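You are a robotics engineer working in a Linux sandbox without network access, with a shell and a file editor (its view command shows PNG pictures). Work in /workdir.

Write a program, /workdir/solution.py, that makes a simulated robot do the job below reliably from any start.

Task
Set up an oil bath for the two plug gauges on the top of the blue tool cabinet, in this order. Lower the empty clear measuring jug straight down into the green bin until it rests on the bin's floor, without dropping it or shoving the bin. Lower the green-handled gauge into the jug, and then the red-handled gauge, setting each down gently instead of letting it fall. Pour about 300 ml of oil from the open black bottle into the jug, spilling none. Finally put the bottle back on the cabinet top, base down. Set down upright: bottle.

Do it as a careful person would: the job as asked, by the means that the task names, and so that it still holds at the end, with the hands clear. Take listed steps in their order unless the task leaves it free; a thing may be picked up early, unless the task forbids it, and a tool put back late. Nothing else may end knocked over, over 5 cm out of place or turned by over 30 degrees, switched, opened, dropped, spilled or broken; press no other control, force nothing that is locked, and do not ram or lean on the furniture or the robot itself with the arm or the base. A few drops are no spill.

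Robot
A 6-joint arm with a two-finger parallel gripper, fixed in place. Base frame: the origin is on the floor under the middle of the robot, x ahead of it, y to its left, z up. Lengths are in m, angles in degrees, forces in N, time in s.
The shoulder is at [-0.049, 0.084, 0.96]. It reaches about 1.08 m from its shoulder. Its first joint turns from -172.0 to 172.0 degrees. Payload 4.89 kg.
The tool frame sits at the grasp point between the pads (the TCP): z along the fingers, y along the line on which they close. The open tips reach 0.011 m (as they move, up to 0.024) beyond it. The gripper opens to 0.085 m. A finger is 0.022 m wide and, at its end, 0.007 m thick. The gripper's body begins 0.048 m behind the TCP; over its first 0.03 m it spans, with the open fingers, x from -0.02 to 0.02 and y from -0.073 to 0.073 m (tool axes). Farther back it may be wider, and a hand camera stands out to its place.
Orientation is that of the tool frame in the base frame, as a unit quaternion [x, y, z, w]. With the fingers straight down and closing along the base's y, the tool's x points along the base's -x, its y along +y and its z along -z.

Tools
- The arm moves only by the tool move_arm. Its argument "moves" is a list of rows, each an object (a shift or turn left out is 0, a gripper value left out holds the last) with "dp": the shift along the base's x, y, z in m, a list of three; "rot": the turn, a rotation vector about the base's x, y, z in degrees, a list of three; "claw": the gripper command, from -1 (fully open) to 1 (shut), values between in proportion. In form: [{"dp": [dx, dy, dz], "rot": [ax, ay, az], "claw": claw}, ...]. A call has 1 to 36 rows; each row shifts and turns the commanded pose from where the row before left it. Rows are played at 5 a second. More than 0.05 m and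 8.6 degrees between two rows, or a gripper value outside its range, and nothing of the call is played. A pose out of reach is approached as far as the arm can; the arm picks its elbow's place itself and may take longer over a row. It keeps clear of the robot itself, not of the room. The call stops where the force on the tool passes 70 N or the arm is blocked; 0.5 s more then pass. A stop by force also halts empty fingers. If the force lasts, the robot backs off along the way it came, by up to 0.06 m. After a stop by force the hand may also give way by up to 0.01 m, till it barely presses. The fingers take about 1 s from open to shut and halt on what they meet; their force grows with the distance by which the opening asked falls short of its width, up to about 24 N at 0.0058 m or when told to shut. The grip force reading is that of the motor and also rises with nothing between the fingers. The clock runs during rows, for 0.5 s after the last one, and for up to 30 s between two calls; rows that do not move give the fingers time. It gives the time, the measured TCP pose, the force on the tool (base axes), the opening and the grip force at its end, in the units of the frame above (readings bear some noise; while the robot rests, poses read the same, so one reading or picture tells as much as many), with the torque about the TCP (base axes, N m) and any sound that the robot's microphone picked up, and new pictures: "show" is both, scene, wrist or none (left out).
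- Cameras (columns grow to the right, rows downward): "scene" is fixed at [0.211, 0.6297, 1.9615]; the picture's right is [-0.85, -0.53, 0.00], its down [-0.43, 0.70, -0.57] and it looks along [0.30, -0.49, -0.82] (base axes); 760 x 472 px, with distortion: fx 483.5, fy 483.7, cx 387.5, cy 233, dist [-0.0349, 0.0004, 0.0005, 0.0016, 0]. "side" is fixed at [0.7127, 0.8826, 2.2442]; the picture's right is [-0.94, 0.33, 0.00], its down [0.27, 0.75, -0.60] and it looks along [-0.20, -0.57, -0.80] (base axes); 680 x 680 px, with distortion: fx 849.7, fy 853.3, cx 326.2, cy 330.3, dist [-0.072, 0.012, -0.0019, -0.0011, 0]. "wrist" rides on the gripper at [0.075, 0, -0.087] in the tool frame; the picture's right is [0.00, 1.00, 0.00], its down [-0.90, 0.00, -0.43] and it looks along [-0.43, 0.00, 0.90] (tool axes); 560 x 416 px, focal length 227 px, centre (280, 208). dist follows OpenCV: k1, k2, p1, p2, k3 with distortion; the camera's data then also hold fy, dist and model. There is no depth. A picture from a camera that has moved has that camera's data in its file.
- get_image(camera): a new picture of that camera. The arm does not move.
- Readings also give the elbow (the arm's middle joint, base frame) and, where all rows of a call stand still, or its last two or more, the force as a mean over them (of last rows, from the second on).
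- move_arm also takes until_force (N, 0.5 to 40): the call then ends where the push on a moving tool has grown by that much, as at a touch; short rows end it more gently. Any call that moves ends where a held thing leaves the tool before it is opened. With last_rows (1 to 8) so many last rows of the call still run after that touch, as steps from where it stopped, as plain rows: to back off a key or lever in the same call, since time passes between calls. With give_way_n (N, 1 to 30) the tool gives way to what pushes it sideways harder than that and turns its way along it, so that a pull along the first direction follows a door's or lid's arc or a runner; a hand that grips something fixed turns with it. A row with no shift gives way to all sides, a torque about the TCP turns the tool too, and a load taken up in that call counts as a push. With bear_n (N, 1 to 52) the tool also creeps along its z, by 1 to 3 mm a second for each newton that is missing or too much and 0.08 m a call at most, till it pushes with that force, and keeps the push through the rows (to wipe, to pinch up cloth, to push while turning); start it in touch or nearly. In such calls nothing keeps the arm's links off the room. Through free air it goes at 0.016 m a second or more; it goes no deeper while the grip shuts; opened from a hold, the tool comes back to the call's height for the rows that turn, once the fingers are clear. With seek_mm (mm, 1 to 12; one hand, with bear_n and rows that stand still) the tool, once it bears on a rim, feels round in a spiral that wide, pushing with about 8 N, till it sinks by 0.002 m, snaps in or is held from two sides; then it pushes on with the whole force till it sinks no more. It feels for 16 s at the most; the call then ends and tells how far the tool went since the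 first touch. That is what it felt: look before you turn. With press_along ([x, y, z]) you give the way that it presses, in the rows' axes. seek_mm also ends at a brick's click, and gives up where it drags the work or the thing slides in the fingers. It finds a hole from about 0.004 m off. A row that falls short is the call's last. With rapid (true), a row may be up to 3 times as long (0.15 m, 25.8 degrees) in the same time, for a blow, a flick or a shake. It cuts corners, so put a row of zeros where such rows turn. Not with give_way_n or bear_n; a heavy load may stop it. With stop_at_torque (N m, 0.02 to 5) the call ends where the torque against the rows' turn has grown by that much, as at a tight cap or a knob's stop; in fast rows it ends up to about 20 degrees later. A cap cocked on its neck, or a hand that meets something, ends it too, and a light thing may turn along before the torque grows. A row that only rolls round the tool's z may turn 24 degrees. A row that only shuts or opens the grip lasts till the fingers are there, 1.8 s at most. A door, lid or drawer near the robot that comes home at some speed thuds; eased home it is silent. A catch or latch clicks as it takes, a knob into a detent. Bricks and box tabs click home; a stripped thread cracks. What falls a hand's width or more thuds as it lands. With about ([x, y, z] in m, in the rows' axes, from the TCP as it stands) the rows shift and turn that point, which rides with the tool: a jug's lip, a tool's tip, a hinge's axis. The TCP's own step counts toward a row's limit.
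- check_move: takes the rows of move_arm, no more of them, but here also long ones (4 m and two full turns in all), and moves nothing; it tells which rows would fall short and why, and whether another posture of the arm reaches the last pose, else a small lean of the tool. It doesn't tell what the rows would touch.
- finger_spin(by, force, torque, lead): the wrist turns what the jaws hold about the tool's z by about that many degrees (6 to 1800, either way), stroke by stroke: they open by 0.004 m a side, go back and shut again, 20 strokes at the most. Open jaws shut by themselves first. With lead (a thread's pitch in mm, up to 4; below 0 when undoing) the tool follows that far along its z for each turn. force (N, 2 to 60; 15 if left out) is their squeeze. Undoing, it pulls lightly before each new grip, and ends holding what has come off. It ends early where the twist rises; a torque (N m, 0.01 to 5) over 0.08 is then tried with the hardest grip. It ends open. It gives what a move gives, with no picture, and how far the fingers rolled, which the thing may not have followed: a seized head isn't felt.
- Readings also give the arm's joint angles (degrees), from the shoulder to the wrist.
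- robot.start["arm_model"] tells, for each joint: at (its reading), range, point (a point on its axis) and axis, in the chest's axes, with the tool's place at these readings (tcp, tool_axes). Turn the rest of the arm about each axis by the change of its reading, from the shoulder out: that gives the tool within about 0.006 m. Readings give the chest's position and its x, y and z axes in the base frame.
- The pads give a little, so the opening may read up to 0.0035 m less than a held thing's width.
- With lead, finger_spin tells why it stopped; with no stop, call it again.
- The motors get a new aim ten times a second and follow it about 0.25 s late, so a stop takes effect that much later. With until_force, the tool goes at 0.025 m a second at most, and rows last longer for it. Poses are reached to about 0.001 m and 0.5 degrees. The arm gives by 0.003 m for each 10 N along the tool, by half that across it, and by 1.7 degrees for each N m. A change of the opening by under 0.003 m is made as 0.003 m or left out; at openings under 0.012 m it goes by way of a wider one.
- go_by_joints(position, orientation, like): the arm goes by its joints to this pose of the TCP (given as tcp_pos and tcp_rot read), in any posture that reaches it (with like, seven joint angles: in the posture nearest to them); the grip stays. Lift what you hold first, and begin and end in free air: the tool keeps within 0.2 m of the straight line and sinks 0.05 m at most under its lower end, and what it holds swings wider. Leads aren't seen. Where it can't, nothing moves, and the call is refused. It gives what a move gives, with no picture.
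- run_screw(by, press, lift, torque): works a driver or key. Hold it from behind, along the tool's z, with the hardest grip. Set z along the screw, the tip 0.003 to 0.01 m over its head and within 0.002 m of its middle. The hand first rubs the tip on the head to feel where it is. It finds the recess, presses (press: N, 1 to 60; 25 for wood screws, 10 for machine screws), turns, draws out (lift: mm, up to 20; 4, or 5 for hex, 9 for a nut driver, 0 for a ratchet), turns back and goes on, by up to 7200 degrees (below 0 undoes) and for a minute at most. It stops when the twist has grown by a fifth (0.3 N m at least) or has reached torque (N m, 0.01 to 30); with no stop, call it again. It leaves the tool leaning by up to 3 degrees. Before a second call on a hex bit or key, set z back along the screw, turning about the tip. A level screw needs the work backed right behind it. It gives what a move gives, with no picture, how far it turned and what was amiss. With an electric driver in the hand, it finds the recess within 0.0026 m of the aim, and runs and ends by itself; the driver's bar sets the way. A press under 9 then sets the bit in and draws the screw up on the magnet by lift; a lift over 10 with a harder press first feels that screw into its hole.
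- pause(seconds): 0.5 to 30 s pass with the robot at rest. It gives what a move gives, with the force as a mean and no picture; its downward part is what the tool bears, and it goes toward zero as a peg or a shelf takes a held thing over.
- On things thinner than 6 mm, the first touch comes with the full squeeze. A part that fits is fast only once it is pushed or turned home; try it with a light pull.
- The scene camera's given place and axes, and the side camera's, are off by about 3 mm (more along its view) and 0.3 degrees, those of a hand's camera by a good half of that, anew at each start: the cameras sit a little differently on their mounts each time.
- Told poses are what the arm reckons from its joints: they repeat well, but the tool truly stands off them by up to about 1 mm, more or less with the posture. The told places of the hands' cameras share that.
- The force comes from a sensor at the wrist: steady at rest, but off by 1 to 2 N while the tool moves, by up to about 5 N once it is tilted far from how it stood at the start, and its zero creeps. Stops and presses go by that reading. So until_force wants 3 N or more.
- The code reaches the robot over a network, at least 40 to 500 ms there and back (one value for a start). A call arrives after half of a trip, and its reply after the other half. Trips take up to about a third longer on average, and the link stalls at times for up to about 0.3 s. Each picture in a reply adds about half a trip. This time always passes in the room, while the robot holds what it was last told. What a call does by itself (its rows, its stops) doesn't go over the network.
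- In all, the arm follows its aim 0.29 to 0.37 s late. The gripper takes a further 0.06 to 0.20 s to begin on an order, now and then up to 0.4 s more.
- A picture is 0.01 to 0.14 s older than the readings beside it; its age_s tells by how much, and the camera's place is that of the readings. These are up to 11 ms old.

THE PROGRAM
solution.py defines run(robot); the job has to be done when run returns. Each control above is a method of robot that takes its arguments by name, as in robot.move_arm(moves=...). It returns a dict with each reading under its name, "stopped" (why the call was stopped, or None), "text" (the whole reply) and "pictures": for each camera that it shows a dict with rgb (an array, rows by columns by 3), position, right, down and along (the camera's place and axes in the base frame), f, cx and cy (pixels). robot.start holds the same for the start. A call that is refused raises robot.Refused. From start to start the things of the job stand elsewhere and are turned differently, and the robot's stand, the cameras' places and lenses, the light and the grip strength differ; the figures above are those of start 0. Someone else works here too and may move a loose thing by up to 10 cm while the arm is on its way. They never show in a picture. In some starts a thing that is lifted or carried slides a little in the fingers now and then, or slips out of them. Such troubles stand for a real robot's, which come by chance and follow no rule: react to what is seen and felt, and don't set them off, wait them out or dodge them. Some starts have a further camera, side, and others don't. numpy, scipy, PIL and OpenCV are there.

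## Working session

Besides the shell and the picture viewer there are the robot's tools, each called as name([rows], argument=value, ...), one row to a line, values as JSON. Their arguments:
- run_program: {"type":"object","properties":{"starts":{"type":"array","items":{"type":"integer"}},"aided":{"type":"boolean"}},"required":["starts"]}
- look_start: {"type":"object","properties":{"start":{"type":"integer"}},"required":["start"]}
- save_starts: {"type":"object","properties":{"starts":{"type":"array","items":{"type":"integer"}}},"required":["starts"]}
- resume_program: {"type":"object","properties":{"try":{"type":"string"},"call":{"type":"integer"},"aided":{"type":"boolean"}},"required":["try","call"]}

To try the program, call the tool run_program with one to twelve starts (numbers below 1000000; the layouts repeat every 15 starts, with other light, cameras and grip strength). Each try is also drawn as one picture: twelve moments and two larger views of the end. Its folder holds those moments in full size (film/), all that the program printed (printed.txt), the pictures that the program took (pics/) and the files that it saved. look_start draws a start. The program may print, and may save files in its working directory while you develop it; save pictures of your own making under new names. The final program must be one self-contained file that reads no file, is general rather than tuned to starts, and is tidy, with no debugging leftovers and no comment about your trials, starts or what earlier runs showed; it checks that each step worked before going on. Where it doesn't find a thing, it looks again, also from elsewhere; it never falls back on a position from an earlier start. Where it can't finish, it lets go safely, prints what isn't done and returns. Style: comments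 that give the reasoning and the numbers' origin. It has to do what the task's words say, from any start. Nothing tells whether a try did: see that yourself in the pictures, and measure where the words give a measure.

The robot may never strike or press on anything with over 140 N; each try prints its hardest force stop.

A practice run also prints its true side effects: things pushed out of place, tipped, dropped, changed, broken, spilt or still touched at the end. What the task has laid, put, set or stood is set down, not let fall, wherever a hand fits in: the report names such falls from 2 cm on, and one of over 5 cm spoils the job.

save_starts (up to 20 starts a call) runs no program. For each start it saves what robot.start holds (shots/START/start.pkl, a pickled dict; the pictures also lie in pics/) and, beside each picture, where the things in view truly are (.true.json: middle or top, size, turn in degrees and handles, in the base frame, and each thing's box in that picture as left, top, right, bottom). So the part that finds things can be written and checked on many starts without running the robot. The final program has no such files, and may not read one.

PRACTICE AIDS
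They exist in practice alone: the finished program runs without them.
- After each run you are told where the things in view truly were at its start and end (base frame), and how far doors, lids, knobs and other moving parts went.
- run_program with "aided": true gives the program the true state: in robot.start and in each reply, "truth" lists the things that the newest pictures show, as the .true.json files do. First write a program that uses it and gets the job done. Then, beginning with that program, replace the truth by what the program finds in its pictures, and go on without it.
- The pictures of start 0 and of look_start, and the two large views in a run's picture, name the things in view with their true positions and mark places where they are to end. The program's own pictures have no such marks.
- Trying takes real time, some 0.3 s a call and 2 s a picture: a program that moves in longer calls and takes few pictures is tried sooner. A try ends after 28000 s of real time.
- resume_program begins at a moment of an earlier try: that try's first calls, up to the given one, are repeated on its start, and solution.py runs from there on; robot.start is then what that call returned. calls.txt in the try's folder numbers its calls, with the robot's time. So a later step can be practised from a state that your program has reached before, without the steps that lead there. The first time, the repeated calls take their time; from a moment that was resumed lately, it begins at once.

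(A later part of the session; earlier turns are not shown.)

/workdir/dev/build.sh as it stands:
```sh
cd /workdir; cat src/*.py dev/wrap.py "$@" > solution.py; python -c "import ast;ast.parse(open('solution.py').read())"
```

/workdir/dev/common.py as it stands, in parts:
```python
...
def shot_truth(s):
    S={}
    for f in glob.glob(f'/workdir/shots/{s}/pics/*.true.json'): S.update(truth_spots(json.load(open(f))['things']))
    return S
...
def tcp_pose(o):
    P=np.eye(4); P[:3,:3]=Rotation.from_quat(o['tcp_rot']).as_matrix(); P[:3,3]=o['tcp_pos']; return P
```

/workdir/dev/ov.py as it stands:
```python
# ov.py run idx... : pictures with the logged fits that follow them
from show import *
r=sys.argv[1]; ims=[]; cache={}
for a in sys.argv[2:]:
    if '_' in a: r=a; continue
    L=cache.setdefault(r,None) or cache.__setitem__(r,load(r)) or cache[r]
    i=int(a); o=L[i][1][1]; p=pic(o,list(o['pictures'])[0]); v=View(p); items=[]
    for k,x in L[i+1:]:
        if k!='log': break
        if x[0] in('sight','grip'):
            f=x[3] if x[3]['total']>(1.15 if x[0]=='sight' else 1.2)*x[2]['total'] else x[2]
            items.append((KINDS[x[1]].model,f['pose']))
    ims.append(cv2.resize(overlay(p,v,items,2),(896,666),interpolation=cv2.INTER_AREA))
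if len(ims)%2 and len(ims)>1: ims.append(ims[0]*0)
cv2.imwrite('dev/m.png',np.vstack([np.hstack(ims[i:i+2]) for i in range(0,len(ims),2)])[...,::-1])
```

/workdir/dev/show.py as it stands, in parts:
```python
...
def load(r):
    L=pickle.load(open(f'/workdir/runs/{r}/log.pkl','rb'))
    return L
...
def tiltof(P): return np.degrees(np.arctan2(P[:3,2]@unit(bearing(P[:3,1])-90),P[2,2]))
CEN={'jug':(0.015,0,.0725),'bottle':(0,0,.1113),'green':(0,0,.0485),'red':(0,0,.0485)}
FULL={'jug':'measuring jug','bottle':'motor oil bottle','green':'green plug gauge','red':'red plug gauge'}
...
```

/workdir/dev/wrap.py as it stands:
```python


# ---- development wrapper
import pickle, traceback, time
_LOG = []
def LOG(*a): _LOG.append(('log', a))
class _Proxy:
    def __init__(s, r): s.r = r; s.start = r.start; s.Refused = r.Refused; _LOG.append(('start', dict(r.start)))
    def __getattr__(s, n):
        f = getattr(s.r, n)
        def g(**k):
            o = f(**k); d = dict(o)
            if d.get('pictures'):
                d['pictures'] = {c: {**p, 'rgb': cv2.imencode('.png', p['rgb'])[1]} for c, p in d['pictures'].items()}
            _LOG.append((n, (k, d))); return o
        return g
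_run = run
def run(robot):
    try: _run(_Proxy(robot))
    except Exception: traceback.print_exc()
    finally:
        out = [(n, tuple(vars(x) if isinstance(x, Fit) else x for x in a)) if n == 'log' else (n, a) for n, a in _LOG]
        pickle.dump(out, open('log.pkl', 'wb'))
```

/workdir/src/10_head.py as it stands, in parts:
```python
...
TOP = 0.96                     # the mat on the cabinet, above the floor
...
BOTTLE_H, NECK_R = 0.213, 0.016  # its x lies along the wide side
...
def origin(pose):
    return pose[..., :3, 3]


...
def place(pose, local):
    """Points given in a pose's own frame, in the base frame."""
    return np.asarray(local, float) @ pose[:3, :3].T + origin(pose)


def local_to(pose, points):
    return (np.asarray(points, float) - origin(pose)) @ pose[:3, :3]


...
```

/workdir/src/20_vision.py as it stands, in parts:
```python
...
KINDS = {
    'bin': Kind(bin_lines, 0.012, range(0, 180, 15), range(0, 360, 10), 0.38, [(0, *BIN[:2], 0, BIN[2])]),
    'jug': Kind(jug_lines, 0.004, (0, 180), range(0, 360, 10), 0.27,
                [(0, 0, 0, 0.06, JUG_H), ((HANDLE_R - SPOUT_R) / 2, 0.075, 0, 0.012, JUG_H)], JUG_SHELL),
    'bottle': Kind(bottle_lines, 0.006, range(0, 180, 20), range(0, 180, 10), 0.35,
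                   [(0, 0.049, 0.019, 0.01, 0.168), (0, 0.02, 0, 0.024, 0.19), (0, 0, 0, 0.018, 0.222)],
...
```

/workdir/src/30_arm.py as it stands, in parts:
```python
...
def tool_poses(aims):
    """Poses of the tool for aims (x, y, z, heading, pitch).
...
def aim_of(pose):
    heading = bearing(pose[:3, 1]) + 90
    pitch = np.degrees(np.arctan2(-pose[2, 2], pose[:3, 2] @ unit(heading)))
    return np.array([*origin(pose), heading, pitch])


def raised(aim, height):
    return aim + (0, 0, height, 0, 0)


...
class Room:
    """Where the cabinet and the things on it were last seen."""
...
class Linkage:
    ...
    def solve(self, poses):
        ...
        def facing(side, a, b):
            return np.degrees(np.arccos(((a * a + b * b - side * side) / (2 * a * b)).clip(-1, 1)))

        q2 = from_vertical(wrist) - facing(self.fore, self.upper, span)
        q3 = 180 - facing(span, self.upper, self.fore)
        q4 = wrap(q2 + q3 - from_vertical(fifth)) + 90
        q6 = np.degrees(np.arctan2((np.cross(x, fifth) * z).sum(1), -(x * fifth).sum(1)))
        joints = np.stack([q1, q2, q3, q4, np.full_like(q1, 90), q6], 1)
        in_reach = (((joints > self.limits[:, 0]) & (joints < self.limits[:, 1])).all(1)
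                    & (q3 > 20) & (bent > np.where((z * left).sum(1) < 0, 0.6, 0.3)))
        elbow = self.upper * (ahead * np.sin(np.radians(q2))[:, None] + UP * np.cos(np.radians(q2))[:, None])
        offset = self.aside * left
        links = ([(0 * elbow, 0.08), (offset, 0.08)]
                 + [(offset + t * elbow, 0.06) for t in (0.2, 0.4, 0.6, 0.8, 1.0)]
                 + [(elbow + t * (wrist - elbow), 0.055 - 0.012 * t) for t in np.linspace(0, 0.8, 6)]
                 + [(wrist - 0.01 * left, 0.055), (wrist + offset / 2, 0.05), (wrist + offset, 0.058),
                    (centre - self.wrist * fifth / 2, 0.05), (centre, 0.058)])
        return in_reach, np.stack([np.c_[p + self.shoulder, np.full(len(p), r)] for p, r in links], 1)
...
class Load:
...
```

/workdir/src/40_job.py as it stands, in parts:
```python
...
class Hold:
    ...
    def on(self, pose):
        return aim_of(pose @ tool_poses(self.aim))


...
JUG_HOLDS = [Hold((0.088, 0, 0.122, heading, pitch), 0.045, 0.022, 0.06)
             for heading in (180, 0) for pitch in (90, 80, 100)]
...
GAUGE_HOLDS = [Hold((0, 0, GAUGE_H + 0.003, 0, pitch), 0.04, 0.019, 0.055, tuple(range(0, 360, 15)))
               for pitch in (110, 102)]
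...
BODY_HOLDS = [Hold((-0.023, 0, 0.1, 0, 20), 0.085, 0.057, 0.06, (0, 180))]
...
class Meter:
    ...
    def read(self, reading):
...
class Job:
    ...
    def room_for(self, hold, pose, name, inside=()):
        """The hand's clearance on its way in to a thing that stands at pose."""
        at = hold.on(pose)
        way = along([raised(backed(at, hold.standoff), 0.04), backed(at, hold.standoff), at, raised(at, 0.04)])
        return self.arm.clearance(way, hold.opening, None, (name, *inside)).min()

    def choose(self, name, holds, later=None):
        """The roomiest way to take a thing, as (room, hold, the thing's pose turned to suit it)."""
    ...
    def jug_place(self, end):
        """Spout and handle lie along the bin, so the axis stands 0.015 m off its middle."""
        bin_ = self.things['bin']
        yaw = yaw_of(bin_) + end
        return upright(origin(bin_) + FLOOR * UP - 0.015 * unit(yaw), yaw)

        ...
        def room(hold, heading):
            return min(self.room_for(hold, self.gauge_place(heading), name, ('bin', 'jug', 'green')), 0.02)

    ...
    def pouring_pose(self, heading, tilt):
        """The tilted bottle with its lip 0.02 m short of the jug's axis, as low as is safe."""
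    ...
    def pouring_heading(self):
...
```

```bash
cd /workdir && python - <<'EOF'
def sub(f,a,b):
    s=open(f).read(); assert s.count(a)==1,(f,a,s.count(a)); open(f,'w').write(s.replace(a,b))
A='src/30_arm.py'
sub(A,'''        in_reach = (((joints > self.limits[:, 0]) & (joints < self.limits[:, 1])).all(1)
                    & (q3 > 20) & (bent > np.where((z * left).sum(1) < 0, 0.6, 0.3)))''','''        # Pointing across the forearm's end from this side, the hand meets the wrist.
        cramped = ((z * left).sum(1) < -0.82) & ((z * ahead).sum(1) > -0.2)
        in_reach = (((joints > self.limits[:, 0]) & (joints < self.limits[:, 1])).all(1)
                    & (q3 > 20) & (bent > 0.3) & ~cramped)''')
EOF
cat > dev/t7.py <<'EOF'
# offline planning test with true poses
from common import *
def at(J,d,aim,op):
    P=tool_poses(aim); J.arm.reading=dict(d,opening=op,tcp_pos=origin(P),tcp_rot=Rotation.from_matrix(P[:3,:3]).as_quat())
for s in range(15):
    d=pickle.load(open(f'shots/{s}/start.pkl','rb')); T=shot_truth(s)
    class Rb:
        start=d
        def check_move(s,moves): return {'text':'every row is in reach'}
    J=Job(Rb()); J.room=J.arm.room=Room(T['cabinet']); J.things=J.room.things
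    J.things.update({k:T[k] for k in KINDS if k in T})
    out=[]
    t=time.time()
    for nm,H in (('jug',JUG_HOLDS),('green',GAUGE_HOLDS),('red',GAUGE_HOLDS),('bottle',BODY_HOLDS)):
        r,h,p=J.choose(nm,H)
        if nm=='jug':
            e=[(J.room_for(h,J.jug_place(e),'jug',('bin',)),e) for e in (0,180)]; J.things['jug']=J.jug_place(max(e)[1])
        elif nm!='bottle': del J.things[nm]
    out.append('%s %.3f %s h%.0f'%(nm,r,np.round(origin(p)[:2],2),h.on(p)[3]))
    if r>.01:
        J.arm.load=Load('bottle',np.linalg.inv(tool_poses(BODY_HOLDS[0].aim)),.057); at(J,d,raised(h.on(p),.04),.057)
        try: h=J.pouring_heading(); out.append('pour %d'%h+str(np.round([place(J.pouring_pose(h,t),(NECK_R,0,BOTTLE_H))[2]-TOP-.149 for t in (50,60,70,80,90)],3)))
        except Again as e: out.append(str(e))
    print(s,np.round(origin(J.things['jug'])[:2],2),*out,'%.1f'%(time.time()-t),sep=' | ')
EOF
python dev/t7.py 2>&1 | cut -c1-250; bash dev/build.sh
```

```text
0 | [ 0.56 -0.11] | bottle 0.035 [0.5 0.1] h-23 | pour 315[0.15  0.11  0.08  0.065 0.055] | 1.7
1 | [ 0.62 -0.13] | bottle 0.029 [0.45 0.16] h-75 | pour 255[0.11  0.095 0.08  0.065 0.055] | 0.8
2 | [ 0.67 -0.13] | bottle -0.024 [0.56 0.09] h134 | 0.2
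3 | [ 0.61 -0.15] | bottle -0.022 [ 0.65 -0.03] h1 | 0.2
4 | [ 0.66 -0.13] | bottle 0.025 [0.47 0.18] h193 | pour 15[0.16  0.12  0.085 0.075 0.055] | 1.1
5 | [ 0.57 -0.2 ] | bottle 0.041 [0.46 0.09] h199 | pour 0[0.125 0.1   0.085 0.075 0.06 ] | 1.1
6 | [ 0.7  -0.18] | bottle -0.032 [ 0.47 -0.09] h139 | 0.2
7 | [ 0.57 -0.13] | bottle -0.026 [0.49 0.05] h143 | 0.1
8 | [ 0.6  -0.21] | bottle -1.000 [ 0.53 -0.04] h171 | 0.1
9 | [ 0.71 -0.11] | bottle 0.019 [0.49 0.16] h199 | pour 15[0.16  0.115 0.085 0.075 0.055] | 1.3
10 | [ 0.57 -0.09] | bottle -0.022 [0.51 0.07] h180 | 0.1
11 | [ 0.57 -0.13] | bottle 0.019 [0.44 0.1 ] h156 | pour 15[0.16  0.115 0.085 0.075 0.06 ] | 1.2
12 | [ 0.46 -0.13] | bottle 0.011 [0.43 0.04] h240 | pour 0[0.125 0.1   0.085 0.075 0.06 ] | 1.2
13 | [ 0.66 -0.08] | bottle 0.043 [0.45 0.02] h-85 | pour 0[0.11  0.095 0.08  0.065 0.055] | 1.0
14 | [0.52 0.42] | bottle 0.017 [0.34 0.46] h-46 | pour 300[0.11  0.095 0.08  0.065 0.055] | 2.0
```

```bash
cd /workdir && sed -i 's/((z \* left).sum(1) < -0.82)/((z * left).sum(1) < -0.86)/' src/30_arm.py && python dev/t7.py 2>&1 | cut -c1-250 | sed -n '3p;8p'; bash dev/build.sh
```

```text
2 | [ 0.67 -0.13] | bottle -0.024 [0.56 0.09] h134 | 0.1
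7 | [ 0.57 -0.13] | bottle 0.051 [0.49 0.05] h-37 | pour 300[0.115 0.095 0.08  0.065 0.055] | 1.0
```

run_program(starts=[0,1,4,6], aided=true)

```text
start 0: the program ran to its end; ended at 408 s after 203 calls; force stops 0; side effects: none; picture: runs/014_start0/film.png
truly, at the start (base frame, m): measuring jug middle [0.484, 0.28, 1.032], turned -90.0 degrees; parts bin middle [0.555, -0.091, 1.022], turned -178.0 degrees; green plug gauge middle [0.681, 0.345, 1.008], turned 97.0 degrees; red plug gauge middle [0.767, 0.294, 1.008], turned 8.0 degrees; motor oil bottle middle [0.498, 0.104, 1.071], turned 157.0 degrees; tool cabinet top top [0.618, 0.12, 0.96], turned -90.0 degrees
truly, at the end (base frame, m): measuring jug middle [0.552, -0.078, 1.036], turned 92.0 degrees; parts bin middle [0.555, -0.091, 1.022], turned -178.0 degrees; green plug gauge middle [0.573, -0.093, 1.016], turned 89.0 degrees; red plug gauge middle [0.523, -0.091, 1.016], turned -174.0 degrees; motor oil bottle middle [0.498, 0.103, 1.071], turned 156.0 degrees; tool cabinet top top [0.618, 0.12, 0.96], turned -90.0 degrees; ink pad middle [0.68, 0.135, 0.968], turned -90.0 degrees; rubber stamp middle [0.68, 0.275, 0.999], turned -90.0 degrees; top tool cabinet drawer middle [0.516, 0.12, 0.863], slid to 0.0 (shut 0.0, open 0.375); lid middle [0.78, 0.075, 0.971], turned -90.0 degrees
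truly, parts that move: top tool cabinet drawer slides from 0 (shut) to 375 (open) mm: 0 at the start, 0 to 0 on the way, 0 at the end; second tool cabinet drawer slides from 0 (shut) to 375 (open) mm: 0 at the start, 0 to 0 on the way, 0 at the end; third tool cabinet drawer slides from 0 (shut) to 375 (open) mm: 0 at the start, 0 to 0 on the way, 0 at the end
lowering the jug into the bin: the measuring jug is not where it was; trying again
Done, with about 296 ml of oil in the jug.

start 1: the program ran to its end; ended at 333 s after 210 calls; force stops 0; side effects: none; picture: runs/014_start1/film.png
truly, at the start (base frame, m): measuring jug middle [0.476, 0.366, 1.032], turned 86.0 degrees; parts bin middle [0.603, -0.13, 1.022], turned 92.0 degrees; green plug gauge middle [0.767, 0.285, 1.008], turned 37.0 degrees; red plug gauge middle [0.697, 0.349, 1.008], turned 76.0 degrees; motor oil bottle middle [0.446, 0.16, 1.071], turned -75.0 degrees; tool cabinet top top [0.618, 0.12, 0.96], turned -90.0 degrees
truly, at the end (base frame, m): measuring jug middle [0.601, -0.126, 1.036], turned -177.0 degrees; parts bin middle [0.603, -0.13, 1.022], turned 92.0 degrees; green plug gauge middle [0.62, -0.102, 1.016], turned 106.0 degrees; red plug gauge middle [0.606, -0.148, 1.016], turned -20.0 degrees; motor oil bottle middle [0.435, 0.183, 1.071], turned -80.0 degrees; tool cabinet top top [0.618, 0.12, 0.96], turned -90.0 degrees; rubber stamp middle [0.645, 0.3, 0.999], turned -90.0 degrees; ink pad middle [0.645, 0.16, 0.968], turned -90.0 degrees; top tool cabinet drawer middle [0.516, 0.12, 0.863], slid to 0.0 (shut 0.0, open 0.375); lid middle [0.745, 0.1, 0.971], turned -90.0 degrees
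truly, parts that move: top tool cabinet drawer slides from 0 (shut) to 375 (open) mm: 0 at the start, 0 to 0 on the way, 0 at the end; second tool cabinet drawer slides from 0 (shut) to 375 (open) mm: 0 at the start, 0 to 0 on the way, 0 at the end; third tool cabinet drawer slides from 0 (shut) to 375 (open) mm: 0 at the start, 0 to 0 on the way, 0 at the end
Done, with about 300 ml of oil in the jug.

start 4: the program ran to its end; ended at 395 s after 257 calls; force stops 0; side effects: oil bottle is still touched; picture: runs/014_start4/film.png
truly, at the start (base frame, m): measuring jug middle [0.474, 0.375, 1.032], turned 110.0 degrees; parts bin middle [0.65, -0.129, 1.022], turned 84.0 degrees; green plug gauge middle [0.804, 0.239, 1.008], turned 3.0 degrees; red plug gauge middle [0.789, 0.37, 1.008], turned -128.0 degrees; motor oil bottle middle [0.471, 0.182, 1.071], turned 13.0 degrees; tool cabinet top top [0.618, 0.12, 0.96], turned -90.0 degrees; box of panel pins middle [0.462, -0.441, 1.398], turned -85.0 degrees
truly, at the end (base frame, m): measuring jug middle [0.649, -0.129, 1.036], turned 175.0 degrees; parts bin middle [0.65, -0.129, 1.022], turned 84.0 degrees; green plug gauge middle [0.683, -0.121, 1.016], turned 27.0 degrees; red plug gauge middle [0.651, -0.138, 1.016], turned 78.0 degrees; motor oil bottle middle [0.49, 0.178, 1.14], turned 13.0 degrees; tool cabinet top top [0.618, 0.12, 0.96], turned -90.0 degrees; ink pad middle [0.658, 0.16, 0.968], turned -90.0 degrees; rubber stamp middle [0.658, 0.3, 0.999], turned -90.0 degrees; top tool cabinet drawer middle [0.516, 0.12, 0.863], slid to 0.0 (shut 0.0, open 0.375); lid middle [0.758, 0.1, 0.971], turned -90.0 degrees; second tool cabinet drawer middle [0.516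, 0.12, 0.755], slid to 0.0 (shut 0.0, open 0.375)
truly, parts that move: top tool cabinet drawer slides from 0 (shut) to 375 (open) mm: 0 at the start, 0 to 0 on the way, 0 at the end; second tool cabinet drawer slides from 0 (shut) to 375 (open) mm: 0 at the start, 0 to 0 on the way, 0 at the end; third tool cabinet drawer slides from 0 (shut) to 375 (open) mm: 0 at the start, 0 to 0 on the way, 0 at the end
lowering the red gauge into the jug: the red gauge is not where it was; trying again
putting the bottle back: the oil bottle did not come to rest at the right height; trying again
putting the bottle back: the oil bottle did not come to rest at the right height; trying again
putting the bottle back: the oil bottle did not come to rest at the right height; trying again
putting the bottle back: the oil bottle did not come to rest at the right height; trying again
putting the bottle back: the oil bottle did not come to rest at the right height; trying again
Not done: putting the bottle back

start 6: the program ran to its end; ended at 118 s after 69 calls; force stops 0; side effects: go gauge is still touched; picture: runs/014_start6/film.png
truly, at the start (base frame, m): measuring jug middle [0.496, 0.264, 1.032], turned -175.0 degrees; parts bin middle [0.687, -0.19, 1.022], turned 118.0 degrees; green plug gauge middle [0.803, 0.188, 1.008], turned 131.0 degrees; red plug gauge middle [0.76, 0.083, 1.008], turned 53.0 degrees; motor oil bottle middle [0.468, -0.089, 1.071], turned -41.0 degrees; tool cabinet top top [0.618, 0.02, 0.96], turned -90.0 degrees; box of panel pins middle [0.462, -0.541, 1.398], turned -85.0 degrees
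truly, at the end (base frame, m): measuring jug middle [0.689, -0.189, 1.036], turned -152.0 degrees; parts bin middle [0.687, -0.19, 1.022], turned 118.0 degrees; green plug gauge middle [0.6, -0.237, 1.265], turned 131.0 degrees; red plug gauge middle [0.76, 0.083, 1.008], turned 53.0 degrees; motor oil bottle middle [0.468, -0.089, 1.071], turned -41.0 degrees; tool cabinet top top [0.618, 0.02, 0.96], turned -90.0 degrees; box of panel pins middle [0.462, -0.541, 1.398], turned -85.0 degrees; lid middle [0.723, 0.0, 0.971], turned -90.0 degrees
truly, parts that move: top tool cabinet drawer slides from 0 (shut) to 375 (open) mm: 0 at the start, 0 to 0 on the way, 0 at the end; second tool cabinet drawer slides from 0 (shut) to 375 (open) mm: 0 at the start, 0 to 0 on the way, 0 at the end
lowering the green gauge into the jug: no clear way was found; trying again
lowering the green gauge into the jug: no clear way was found; trying again
lowering the green gauge into the jug: no clear way was found; trying again
lowering the green gauge into the jug: no clear way was found; trying again
lowering the green gauge into the jug: no clear way was found; trying again
Not done: lowering the green gauge into the jug; lowering the red gauge into the jug; pouring the oil; putting the bottle back
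```

```bash
cd /workdir && python dev/show.py mt 014_start0 014_start1 014_start4 | cut -c1-150;  python dev/show.py r 014_start0 014_start1 014_start4 | cut -c1-150
```

```text
== 014_start0
46 101.2 touch jug False True [ 0.000e+00  2.000e-04  1.200e-03  3.100e-03 -3.324e-01] [-0.7, -0.6, 0.4]
75 163.6 touch green False True [-0.0008  0.0004  0.      0.1009  0.0374] [0.5, -0.2, -2.0]
102 223.0 touch red False True [ 0.0006 -0.0008  0.0012  0.0643 -0.3083] [-0.6, -0.1, -2.7]
128 285.2 meter 44 0.0 0.0 3
133 292.0 meter 48.0 0.0 0.0 3
138 299.1 meter 52.0 0.0 0.0 3
143 305.9 meter 56.0 0.0 0.0 3
148 312.9 meter 60.0 0.0 0.0 3
153 319.6 meter 64.0 0.0 0.0 3
158 326.3 meter 68.0 0.0 0.0 3
163 333.2 meter 72.0 13.5 2.7 3
170 343.4 meter 76.0 87.3 3.2 6
176 352.2 meter 80.0 162.5 4.0 5
182 361.0 meter 84.0 232.9 5.7 5
186 366.9 meter 87.4 285.9 10.1 3
198 394.4 touch bottle False True [-2.000e-04 -0.000e+00  1.500e-03  2.685e-01  2.070e-02] [1.0, 0.6, -0.4]
== 014_start1
37 73.8 touch jug False True [-0.0006  0.0006  0.0088  0.2903 -0.3841] [-0.3, -0.1, 0.4]
66 126.3 touch green False True [-0.001  -0.0001 -0.0004 -0.0554  0.0311] [0.1, 0.8, -2.5]
93 173.4 touch red False True [ 3.000e-04 -1.000e-04  1.400e-03 -4.658e-01  1.310e-02] [0.1, -0.5, -1.6]
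119 222.1 meter 44 0.0 0.0 3
124 226.9 meter 48.0 0.0 0.0 3
129 231.8 meter 52.0 0.0 0.0 3
134 236.6 meter 56.0 0.0 0.0 3
139 241.4 meter 60.0 0.0 0.0 3
144 246.3 meter 64.0 0.0 0.0 3
149 251.2 meter 68.0 0.0 0.0 3
154 256.3 meter 72.0 0.0 0.0 3
159 261.1 meter 76.0 0.0 0.0 3
165 267.2 meter 80.0 31.9 4.1 4
172 275.2 meter 84.0 110.3 5.3 6
178 281.9 meter 88.0 178.2 5.3 5
186 290.9 meter 92.0 262.4 4.6 7
190 295.2 meter 93.9 292.3 7.6 3
202 320.0 touch bottle False True [ 1.000e-04  2.000e-04 -1.060e-02 -3.006e-01  9.810e-02] [-0.4, -4.9, -2.3]
== 014_start4
37 72.4 touch jug False True [-3.000e-04  2.000e-04  7.400e-03 -2.144e-01  3.553e-01] [-0.5, 0.4, -1.1]
66 123.8 touch green False True [-3.000e-04  1.000e-04  1.000e-03 -1.740e-01  1.464e-01] [1.1, -0.2, -1.3]
99 181.4 touch red False True [ 0.0004 -0.0003  0.0008 -0.2411 -0.0293] [-1.5, 0.6, -2.1]
128 234.2 meter 44 0.0 0.0 3
133 239.4 meter 48.0 0.0 0.0 3
138 245.3 meter 52.0 0.0 0.0 3
143 250.3 meter 56.0 0.0 0.0 3
148 255.3 meter 60.0 0.0 0.0 3
153 260.2 meter 64.0 0.0 0.0 3
158 265.2 meter 68.0 0.0 0.0 3
163 270.1 meter 72.0 0.0 0.0 3
168 275.1 meter 76.0 0.0 0.0 3
173 280.2 meter 80.0 0.0 0.0 3
179 286.3 meter 84.0 44.5 4.8 4
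187 295.4 meter 88.0 134.5 4.8 7
194 303.3 meter 92.0 208.6 4.3 6
200 310.1 meter 96.0 270.4 4.6 5
204 314.4 meter 97.5 292.5 5.3 3
216 340.9 touch bottle False False [-0.0003  0.0003 -0.012   0.1929  0.1125] [-2.7, 0.7, -3.2]
226 353.8 touch bottle False False [ 1.000e-04  5.000e-04 -1.190e-02  1.239e-01  2.820e-02] [-2.9, 1.4, -2.5]
236 367.0 touch bottle False False [-6.000e-04 -4.000e-04 -1.240e-02 -4.477e-01  1.901e-01] [-2.9, 1.2, -3.2]
246 380.5 touch bottle False False [-2.000e-04  5.000e-04 -1.280e-02 -2.599e-01  4.105e-01] [-3.2, 1.4, -2.9]
256 393.2 touch bottle False False [ 0.     -0.0006 -0.0123 -0.2624  0.1574] [-3.5, 1.0, -2.9]
== 014_start0
47 103.5 released jug [-0.7, -0.7, -0.1]
76 165.4 released green [0.8, -0.6, 1.7]
103 224.7 released red [0.2, -1.2, 0.9]
199 396.5 released bottle [1.0, 0.8, 3.1]
== 014_start1
38 75.4 released jug [-0.7, -0.2, 0.3]
67 127.9 released green [0.6, 0.7, 0.5]
94 175.0 released red [-0.4, -2.2, 1.4]
203 321.7 released bottle [-0.6, -4.2, 1.7]
== 014_start4
38 74.0 released jug [-0.1, 0.3, -0.1]
67 125.2 released green [0.9, 0.0, 0.9]
100 182.8 released red [-1.8, 0.8, 1.4]
```

View /workdir/runs/014_start0/film.png

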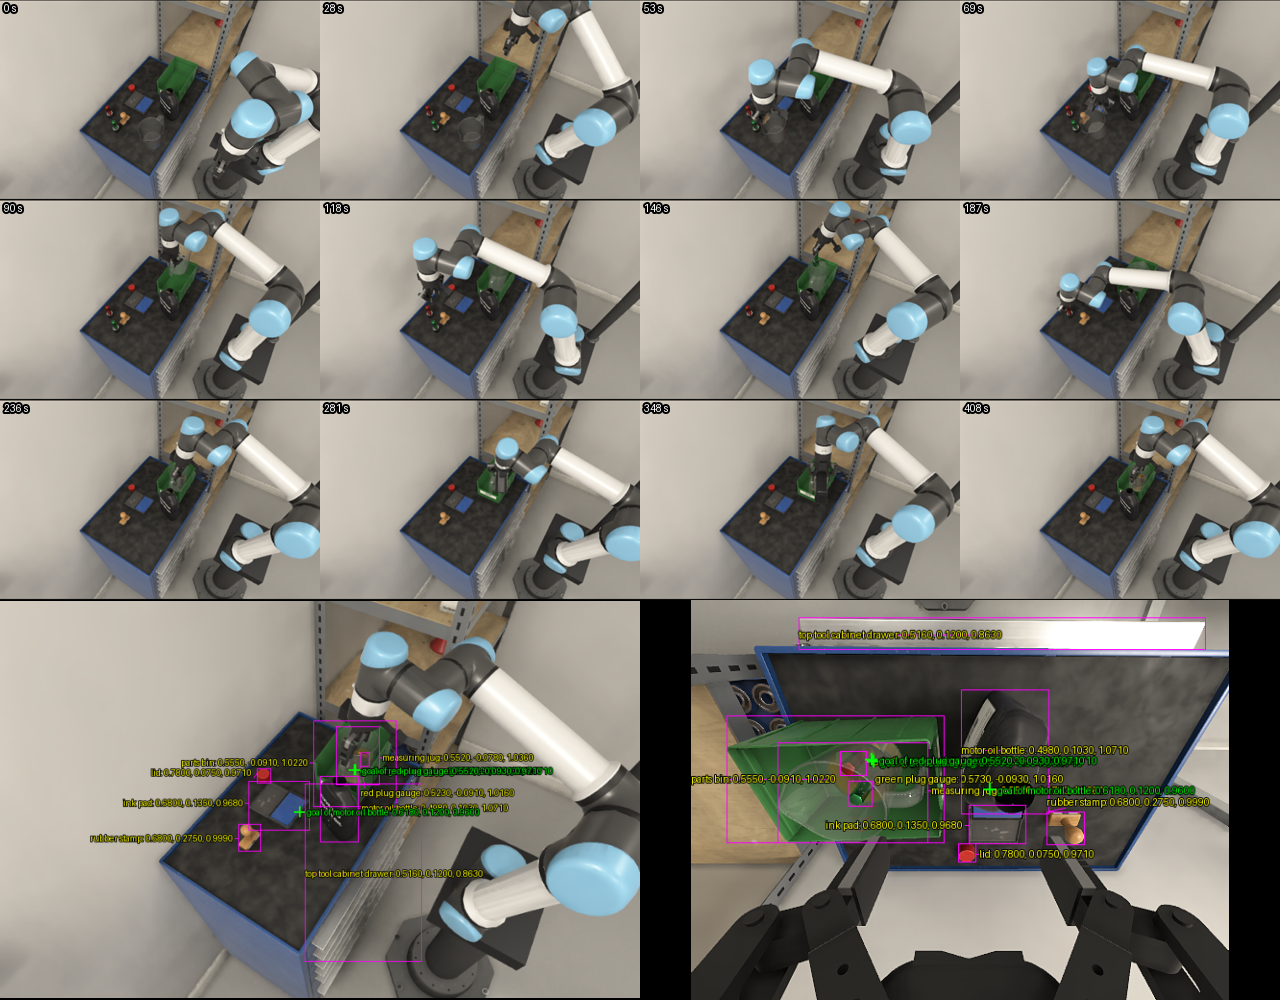

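```bash
cd /workdir && cat > dev/inhand.py <<'EOF'
from show import *
np.set_printoptions(suppress=True)
name=sys.argv[1]
for r in sys.argv[2:]:
    L=load(r); n=0; print('==',r); last=None
    for i,(k,a) in enumerate(L):
        if k=='start': continue
        if k!='log':
            n+=1; o=a[1]
            if 'tcp_pos' in o: last=o
            if o.get('pictures'): po=o; pi=i
        elif a[0]=='grip' and a[1]==name:
            x=[t for t in po.get('truth') or [] if t['name']==FULL[name]]; P=tcp_pose(last)
            same,other,was=a[2:]
            s=' '.join('%s %.2f %s %.1f'%(t,f['quality'],np.round(local_to(P,place(f['pose'],CEN[name]))*1e3),tiltof(f['pose'])) for t,f in (('same',same),('other',other)))
            print(n,f'[{pi}]',last['time_s'],'pitch %.0f op %.4f'%(aim_of(P)[4],last['opening']),*(('TRUE',np.round(local_to(P,x[0]['centre'])*1e3),x[0]['tilt']) if x else ('-',)),s)
EOF
python dev/inhand.py bottle 014_start1 014_start4 | cut -c1-170 | head -48
```

```text
== 014_start1
108 [150] 201.5 pitch 20 op 0.0571 TRUE [17. -1. 14.] 0 same 0.36 [19. -1. 19.] 0.2 other 0.42 [15. -1. 16.] 1.7
111 [154] 208.6 pitch 20 op 0.0571 TRUE [17.  0. 15.] 0 same 0.37 [19. -1. 19.] -0.0 other 0.44 [17. -1. 17.] -1.1
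115 [160] 214.4 pitch 20 op 0.0571 TRUE [17.  0. 13.] 0 same 0.38 [19. -1. 19.] -0.2 other 0.44 [16. -1. 17.] -0.9
120 [167] 222.1 pitch 64 op 0.0571 TRUE [16. -0. 13.] 39 same 0.26 [15. -2. 17.] 44.1 other 0.33 [ 9. -7. 27.] 44.1
125 [174] 226.9 pitch 68 op 0.0571 TRUE [17. -0. 13.] 43 same 0.30 [ 9. -7. 27.] 48.0 other 0.33 [ 9. -8. 30.] 46.9
130 [181] 231.8 pitch 72 op 0.0571 TRUE [16. -0. 14.] 47 same 0.31 [ 8. -7. 27.] 51.8 other 0.34 [14. -9. 37.] 48.1
135 [188] 236.6 pitch 76 op 0.0571 TRUE [16. -0. 14.] 51 same 0.31 [ 6. -7. 26.] 56.2 other 0.34 [ 9. -8. 31.] 53.2
140 [195] 241.4 pitch 80 op 0.0571 TRUE [16. -0. 14.] 55 same 0.29 [ 6. -7. 26.] 60.0 other 0.30 [ 9. -9. 32.] 59.3
145 [202] 246.3 pitch 84 op 0.0571 TRUE [17.  0. 14.] 59 same 0.30 [ 5. -8. 26.] 63.8 other 0.32 [ 5. -9. 29.] 68.3
150 [209] 251.2 pitch 88 op 0.0571 TRUE [16. -0. 14.] 63 same 0.26 [ 3. -8. 26.] 67.9 other 0.34 [11. -9. 37.] 64.5
155 [216] 256.3 pitch 96 op 0.0571 TRUE [17. -0. 14.] 71 same 0.30 [12. -9. 37.] 72.3 other 0.34 [  6. -10.  35.] 74.2
160 [223] 261.1 pitch 99 op 0.0571 TRUE [17.  0. 14.] 74 same 0.30 [ 10. -10.  37.] 75.7 other 0.30 [ 10. -10.  39.] 76.8
197 [267] 310.8 pitch 23 op 0.0571 TRUE [17.  1. 14.] 2 same 0.29 [ 10. -10.  36.] -0.4 other 0.27 [  5. -16.  51.] -0.4
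200 [271] 314.9 pitch 23 op 0.0571 TRUE [16. -0. 14.] 2 same 0.28 [ 10. -10.  36.] -0.1 other 0.30 [ 15. -10.  42.] -4.6
== 014_start4
117 [159] 212.8 pitch 20 op 0.0572 TRUE [17.  0. 14.] 1 same 0.28 [19.  0. 19.] -0.0 other 0.35 [16.  0. 17.] -0.4
120 [163] 220.6 pitch 20 op 0.0572 TRUE [18. -0. 14.] 1 same 0.41 [16. -1. 17.] -0.1 other 0.41 [14. -1. 15.] 0.7
124 [169] 226.3 pitch 20 op 0.0572 TRUE [17.  0. 14.] 1 same 0.38 [16.  0. 16.] -0.3 other 0.39 [10.  6. 31.] 2.7
129 [176] 234.2 pitch 64 op 0.0572 TRUE [17. -0. 13.] 41 same 0.22 [13. -1. 15.] 44.0 other 0.26 [12. 11. 36.] 54.9
134 [183] 239.4 pitch 58 op 0.0572 TRUE [17. -0. 13.] 34 same 0.24 [10. 11. 35.] 48.1 other 0.32 [10.  8. 40.] 33.5
139 [190] 245.3 pitch 76 op 0.0572 TRUE [17. -0. 13.] 52 same 0.27 [ 9.  9. 40.] 51.8 other 0.25 [16. 10. 51.] 42.8
144 [197] 250.3 pitch 80 op 0.0572 TRUE [17. -0. 14.] 57 same 0.28 [ 9.  8. 40.] 56.0 other 0.27 [21.  9. 53.] 41.8
149 [204] 255.3 pitch 84 op 0.0572 TRUE [17. -0. 13.] 61 same 0.21 [ 6.  9. 40.] 60.1 other 0.23 [15. 10. 54.] 49.2
154 [211] 260.2 pitch 88 op 0.0572 TRUE [17. -1. 13.] 64 same 0.24 [ 9.  9. 40.] 63.7 other 0.22 [15. 10. 54.] 54.3
159 [218] 265.2 pitch 92 op 0.0572 TRUE [17. -0. 13.] 69 same 0.21 [ 8.  8. 40.] 68.3 other 0.22 [14. 11. 55.] 59.3
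164 [225] 270.1 pitch 96 op 0.0572 TRUE [17. -0. 13.] 72 same 0.21 [ 9.  9. 40.] 71.9 other 0.21 [13. 11. 54.] 63.2
169 [232] 275.1 pitch 100 op 0.0572 TRUE [17. -0. 13.] 76 same 0.23 [ 9.  9. 40.] 75.8 other 0.22 [13. 10. 51.] 66.8
174 [239] 280.2 pitch 104 op 0.0572 TRUE [17. -0. 14.] 81 same 0.22 [ 9.  9. 40.] 80.3 other 0.22 [15.  8. 46.] 70.2
211 [283] 331.9 pitch 24 op 0.0572 TRUE [17.  0. 14.] 1 same 0.11 [ 9. 10. 41.] 0.1 other 0.16 [23.  8. 47.] -14.9
214 [287] 336.1 pitch 24 op 0.0572 TRUE [17. -0. 14.] 0 same 0.13 [ 9. 10. 40.] -0.3 other 0.16 [20.  7. 42.] -11.1
221 [297] 344.5 pitch 24 op 0.0572 TRUE [17.  0. 14.] 1 same 0.11 [ 9. 10. 42.] -0.0 other 0.15 [19.  6. 41.] -12.0
224 [301] 349.0 pitch 24 op 0.0572 TRUE [16.  0. 13.] 1 same 0.13 [ 8. 10. 39.] 0.2 other 0.16 [20.  7. 41.] -10.7
231 [311] 357.8 pitch 24 op 0.0572 TRUE [17.  0. 14.] 1 same 0.12 [ 9. 10. 41.] 0.0 other 0.17 [20.  7. 44.] -13.5
234 [315] 362.2 pitch 24 op 0.0572 TRUE [17. -0. 14.] 1 same 0.12 [ 8.  9. 40.] 0.0 other 0.15 [22.  8. 49.] -15.7
241 [325] 370.8 pitch 24 op 0.0572 TRUE [17. -0. 14.] 1 same 0.13 [ 8. 10. 39.] 0.1 other 0.17 [20.  6. 41.] -10.0
244 [329] 375.5 pitch 24 op 0.0572 TRUE [17.  0. 13.] 0 same 0.11 [ 9. 10. 41.] -0.0 other 0.16 [19.  7. 43.] -12.8
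251 [339] 384.1 pitch 24 op 0.0572 TRUE [17.  1. 14.] 1 same 0.13 [ 9.  9. 40.] 0.2 other 0.16 [17.  7. 43.] -11.5
254 [343] 388.4 pitch 24 op 0.0572 TRUE [16. -0. 13.] 1 same 0.13 [ 9. 10. 41.] 0.0 other 0.15 [15.  9. 47.] -10.5
```

```bash
cd /workdir && python dev/inhand.py bottle 014_start0 | cut -c1-170; cat > dev/tq.py <<'EOF'
from show import *
np.set_printoptions(suppress=True)
L=load(sys.argv[1]); n=0
for i,(k,a) in enumerate(L):
    if k in('start','log'): continue
    n+=1; o=a[1]
    if int(sys.argv[2])<=n<=int(sys.argv[3]) and 'tcp_pos' in o and k!='check_move':
        P=tcp_pose(o); x=[t for t in o.get('truth') or [] if t['name']==FULL['bottle']]
        print(n,k,len(a[0].get('moves',())),o['time_s'],np.round(aim_of(P),3),'F',np.round(np.array(o['ft_force']),1),'Ty %.2f'%(np.array(o['torque'])@P[:3,1]),o['grip_force'],x[0]['tilt'] if x else '')
EOF
python dev/tq.py 014_start1 104 122
```

```text
== 014_start0
117 [162] 260.2 pitch 20 op 0.0572 TRUE [17. -0. 13.] 1 same 0.37 [18. -0. 17.] -0.1 other 0.43 [18. -0. 18.] -3.1
120 [166] 268.4 pitch 20 op 0.0572 TRUE [17. -0. 13.] 0 same 0.35 [19. -1. 18.] -0.1 other 0.42 [17. -1. 18.] -2.4
124 [172] 275.6 pitch 20 op 0.0572 TRUE [17. -0. 13.] 0 same 0.36 [18.  0. 17.] -0.1 other 0.42 [16. -0. 16.] -1.6
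129 [179] 285.2 pitch 64 op 0.0572 TRUE [17.  0. 13.] 41 same 0.34 [16. -0. 16.] 43.9 other 0.41 [18. -0. 17.] 39.4
134 [186] 292.0 pitch 68 op 0.0572 TRUE [16. -0. 13.] 46 same 0.33 [16. -0. 16.] 48.2 other 0.45 [19. -1. 18.] 43.7
139 [193] 299.1 pitch 76 op 0.0572 TRUE [17. -0. 13.] 54 same 0.42 [19. -1. 18.] 51.8 other 0.40 [20. -1. 21.] 48.4
144 [200] 305.9 pitch 81 op 0.0572 TRUE [17. -0. 13.] 58 same 0.40 [19. -0. 18.] 56.2 other 0.43 [17. -0. 16.] 56.9
149 [207] 312.9 pitch 84 op 0.0572 TRUE [17.  0. 13.] 62 same 0.40 [19. -0. 18.] 59.9 other 0.39 [13. -0. 11.] 65.2
154 [214] 319.6 pitch 89 op 0.0572 TRUE [17. -1. 13.] 66 same 0.37 [19. -1. 18.] 64.1 other 0.40 [18. -0. 16.] 65.2
159 [221] 326.3 pitch 92 op 0.0572 TRUE [17. -0. 13.] 70 same 0.38 [19. -0. 18.] 67.7 other 0.38 [18. -0. 16.] 69.2
193 [262] 383.0 pitch 24 op 0.0572 TRUE [16. -0. 13.] 2 same 0.34 [19. -0. 18.] -0.1 other 0.41 [17. -0. 17.] 1.0
196 [266] 389.2 pitch 25 op 0.0572 TRUE [17. -0. 13.] 2 same 0.37 [19. -0. 18.] 0.1 other 0.41 [17. -0. 15.] 1.9
104 move_arm 2 194.3 [  0.426   0.233   1.081 -73.588  20.421] F [-0.5 -5.9  0.9] Ty -0.56 0.1 0
105 move_arm 13 197.7 [  0.441   0.178   1.06  -73.484  19.956] F [-0.4 -5.2  1.3] Ty -0.58 0.0 0
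106 move_arm 2 200.0 [  0.441   0.178   1.06  -73.484  19.956] F [-0.4 -5.1  0.8] Ty -0.50 35.5 0
107 move_arm 4 201.5 [  0.441   0.179   1.1   -73.88   20.243] F [ 0.  -5.4 -6.1] Ty -0.67 35.9 0
110 move_arm 11 208.6 [  0.344   0.05    1.243 269.914  19.989] F [-1.1 -6.1 -6.1] Ty -0.64 35.5 0
114 move_arm 12 214.4 [  0.633  -0.068   1.231 255.098  19.826] F [-0.7 -5.2 -5.4] Ty -0.67 36.0 0
116 move_arm 16 218.7 [  0.65   -0.003   1.186 254.975  64.102] F [ 0.1 -1.6 -5.8] Ty -0.28 36.1 39
117 pause 0 219.8 [  0.65   -0.003   1.186 254.975  64.102] F [-0.5 -1.8 -5.7] Ty -0.34 35.8 39
118 pause 0 221.0 [  0.65   -0.003   1.186 254.975  64.102] F [-0.3 -1.9 -5.8] Ty -0.34 36.1 39
119 pause 0 222.1 [  0.65   -0.003   1.186 254.975  64.102] F [-0.5 -1.7 -5.9] Ty -0.32 35.7 39
121 move_arm 2 223.6 [  0.643  -0.004   1.194 254.905  68.02 ] F [-0.2 -2.  -7.1] Ty -0.25 36.1 43
122 pause 0 224.7 [  0.643  -0.004   1.194 254.905  68.02 ] F [-0.1 -1.7 -7.2] Ty -0.22 35.6 43
```

```bash
cd /workdir && python dev/ov.py 014_start1 160 167 216 014_start4 176
```

```text
(no output)
```

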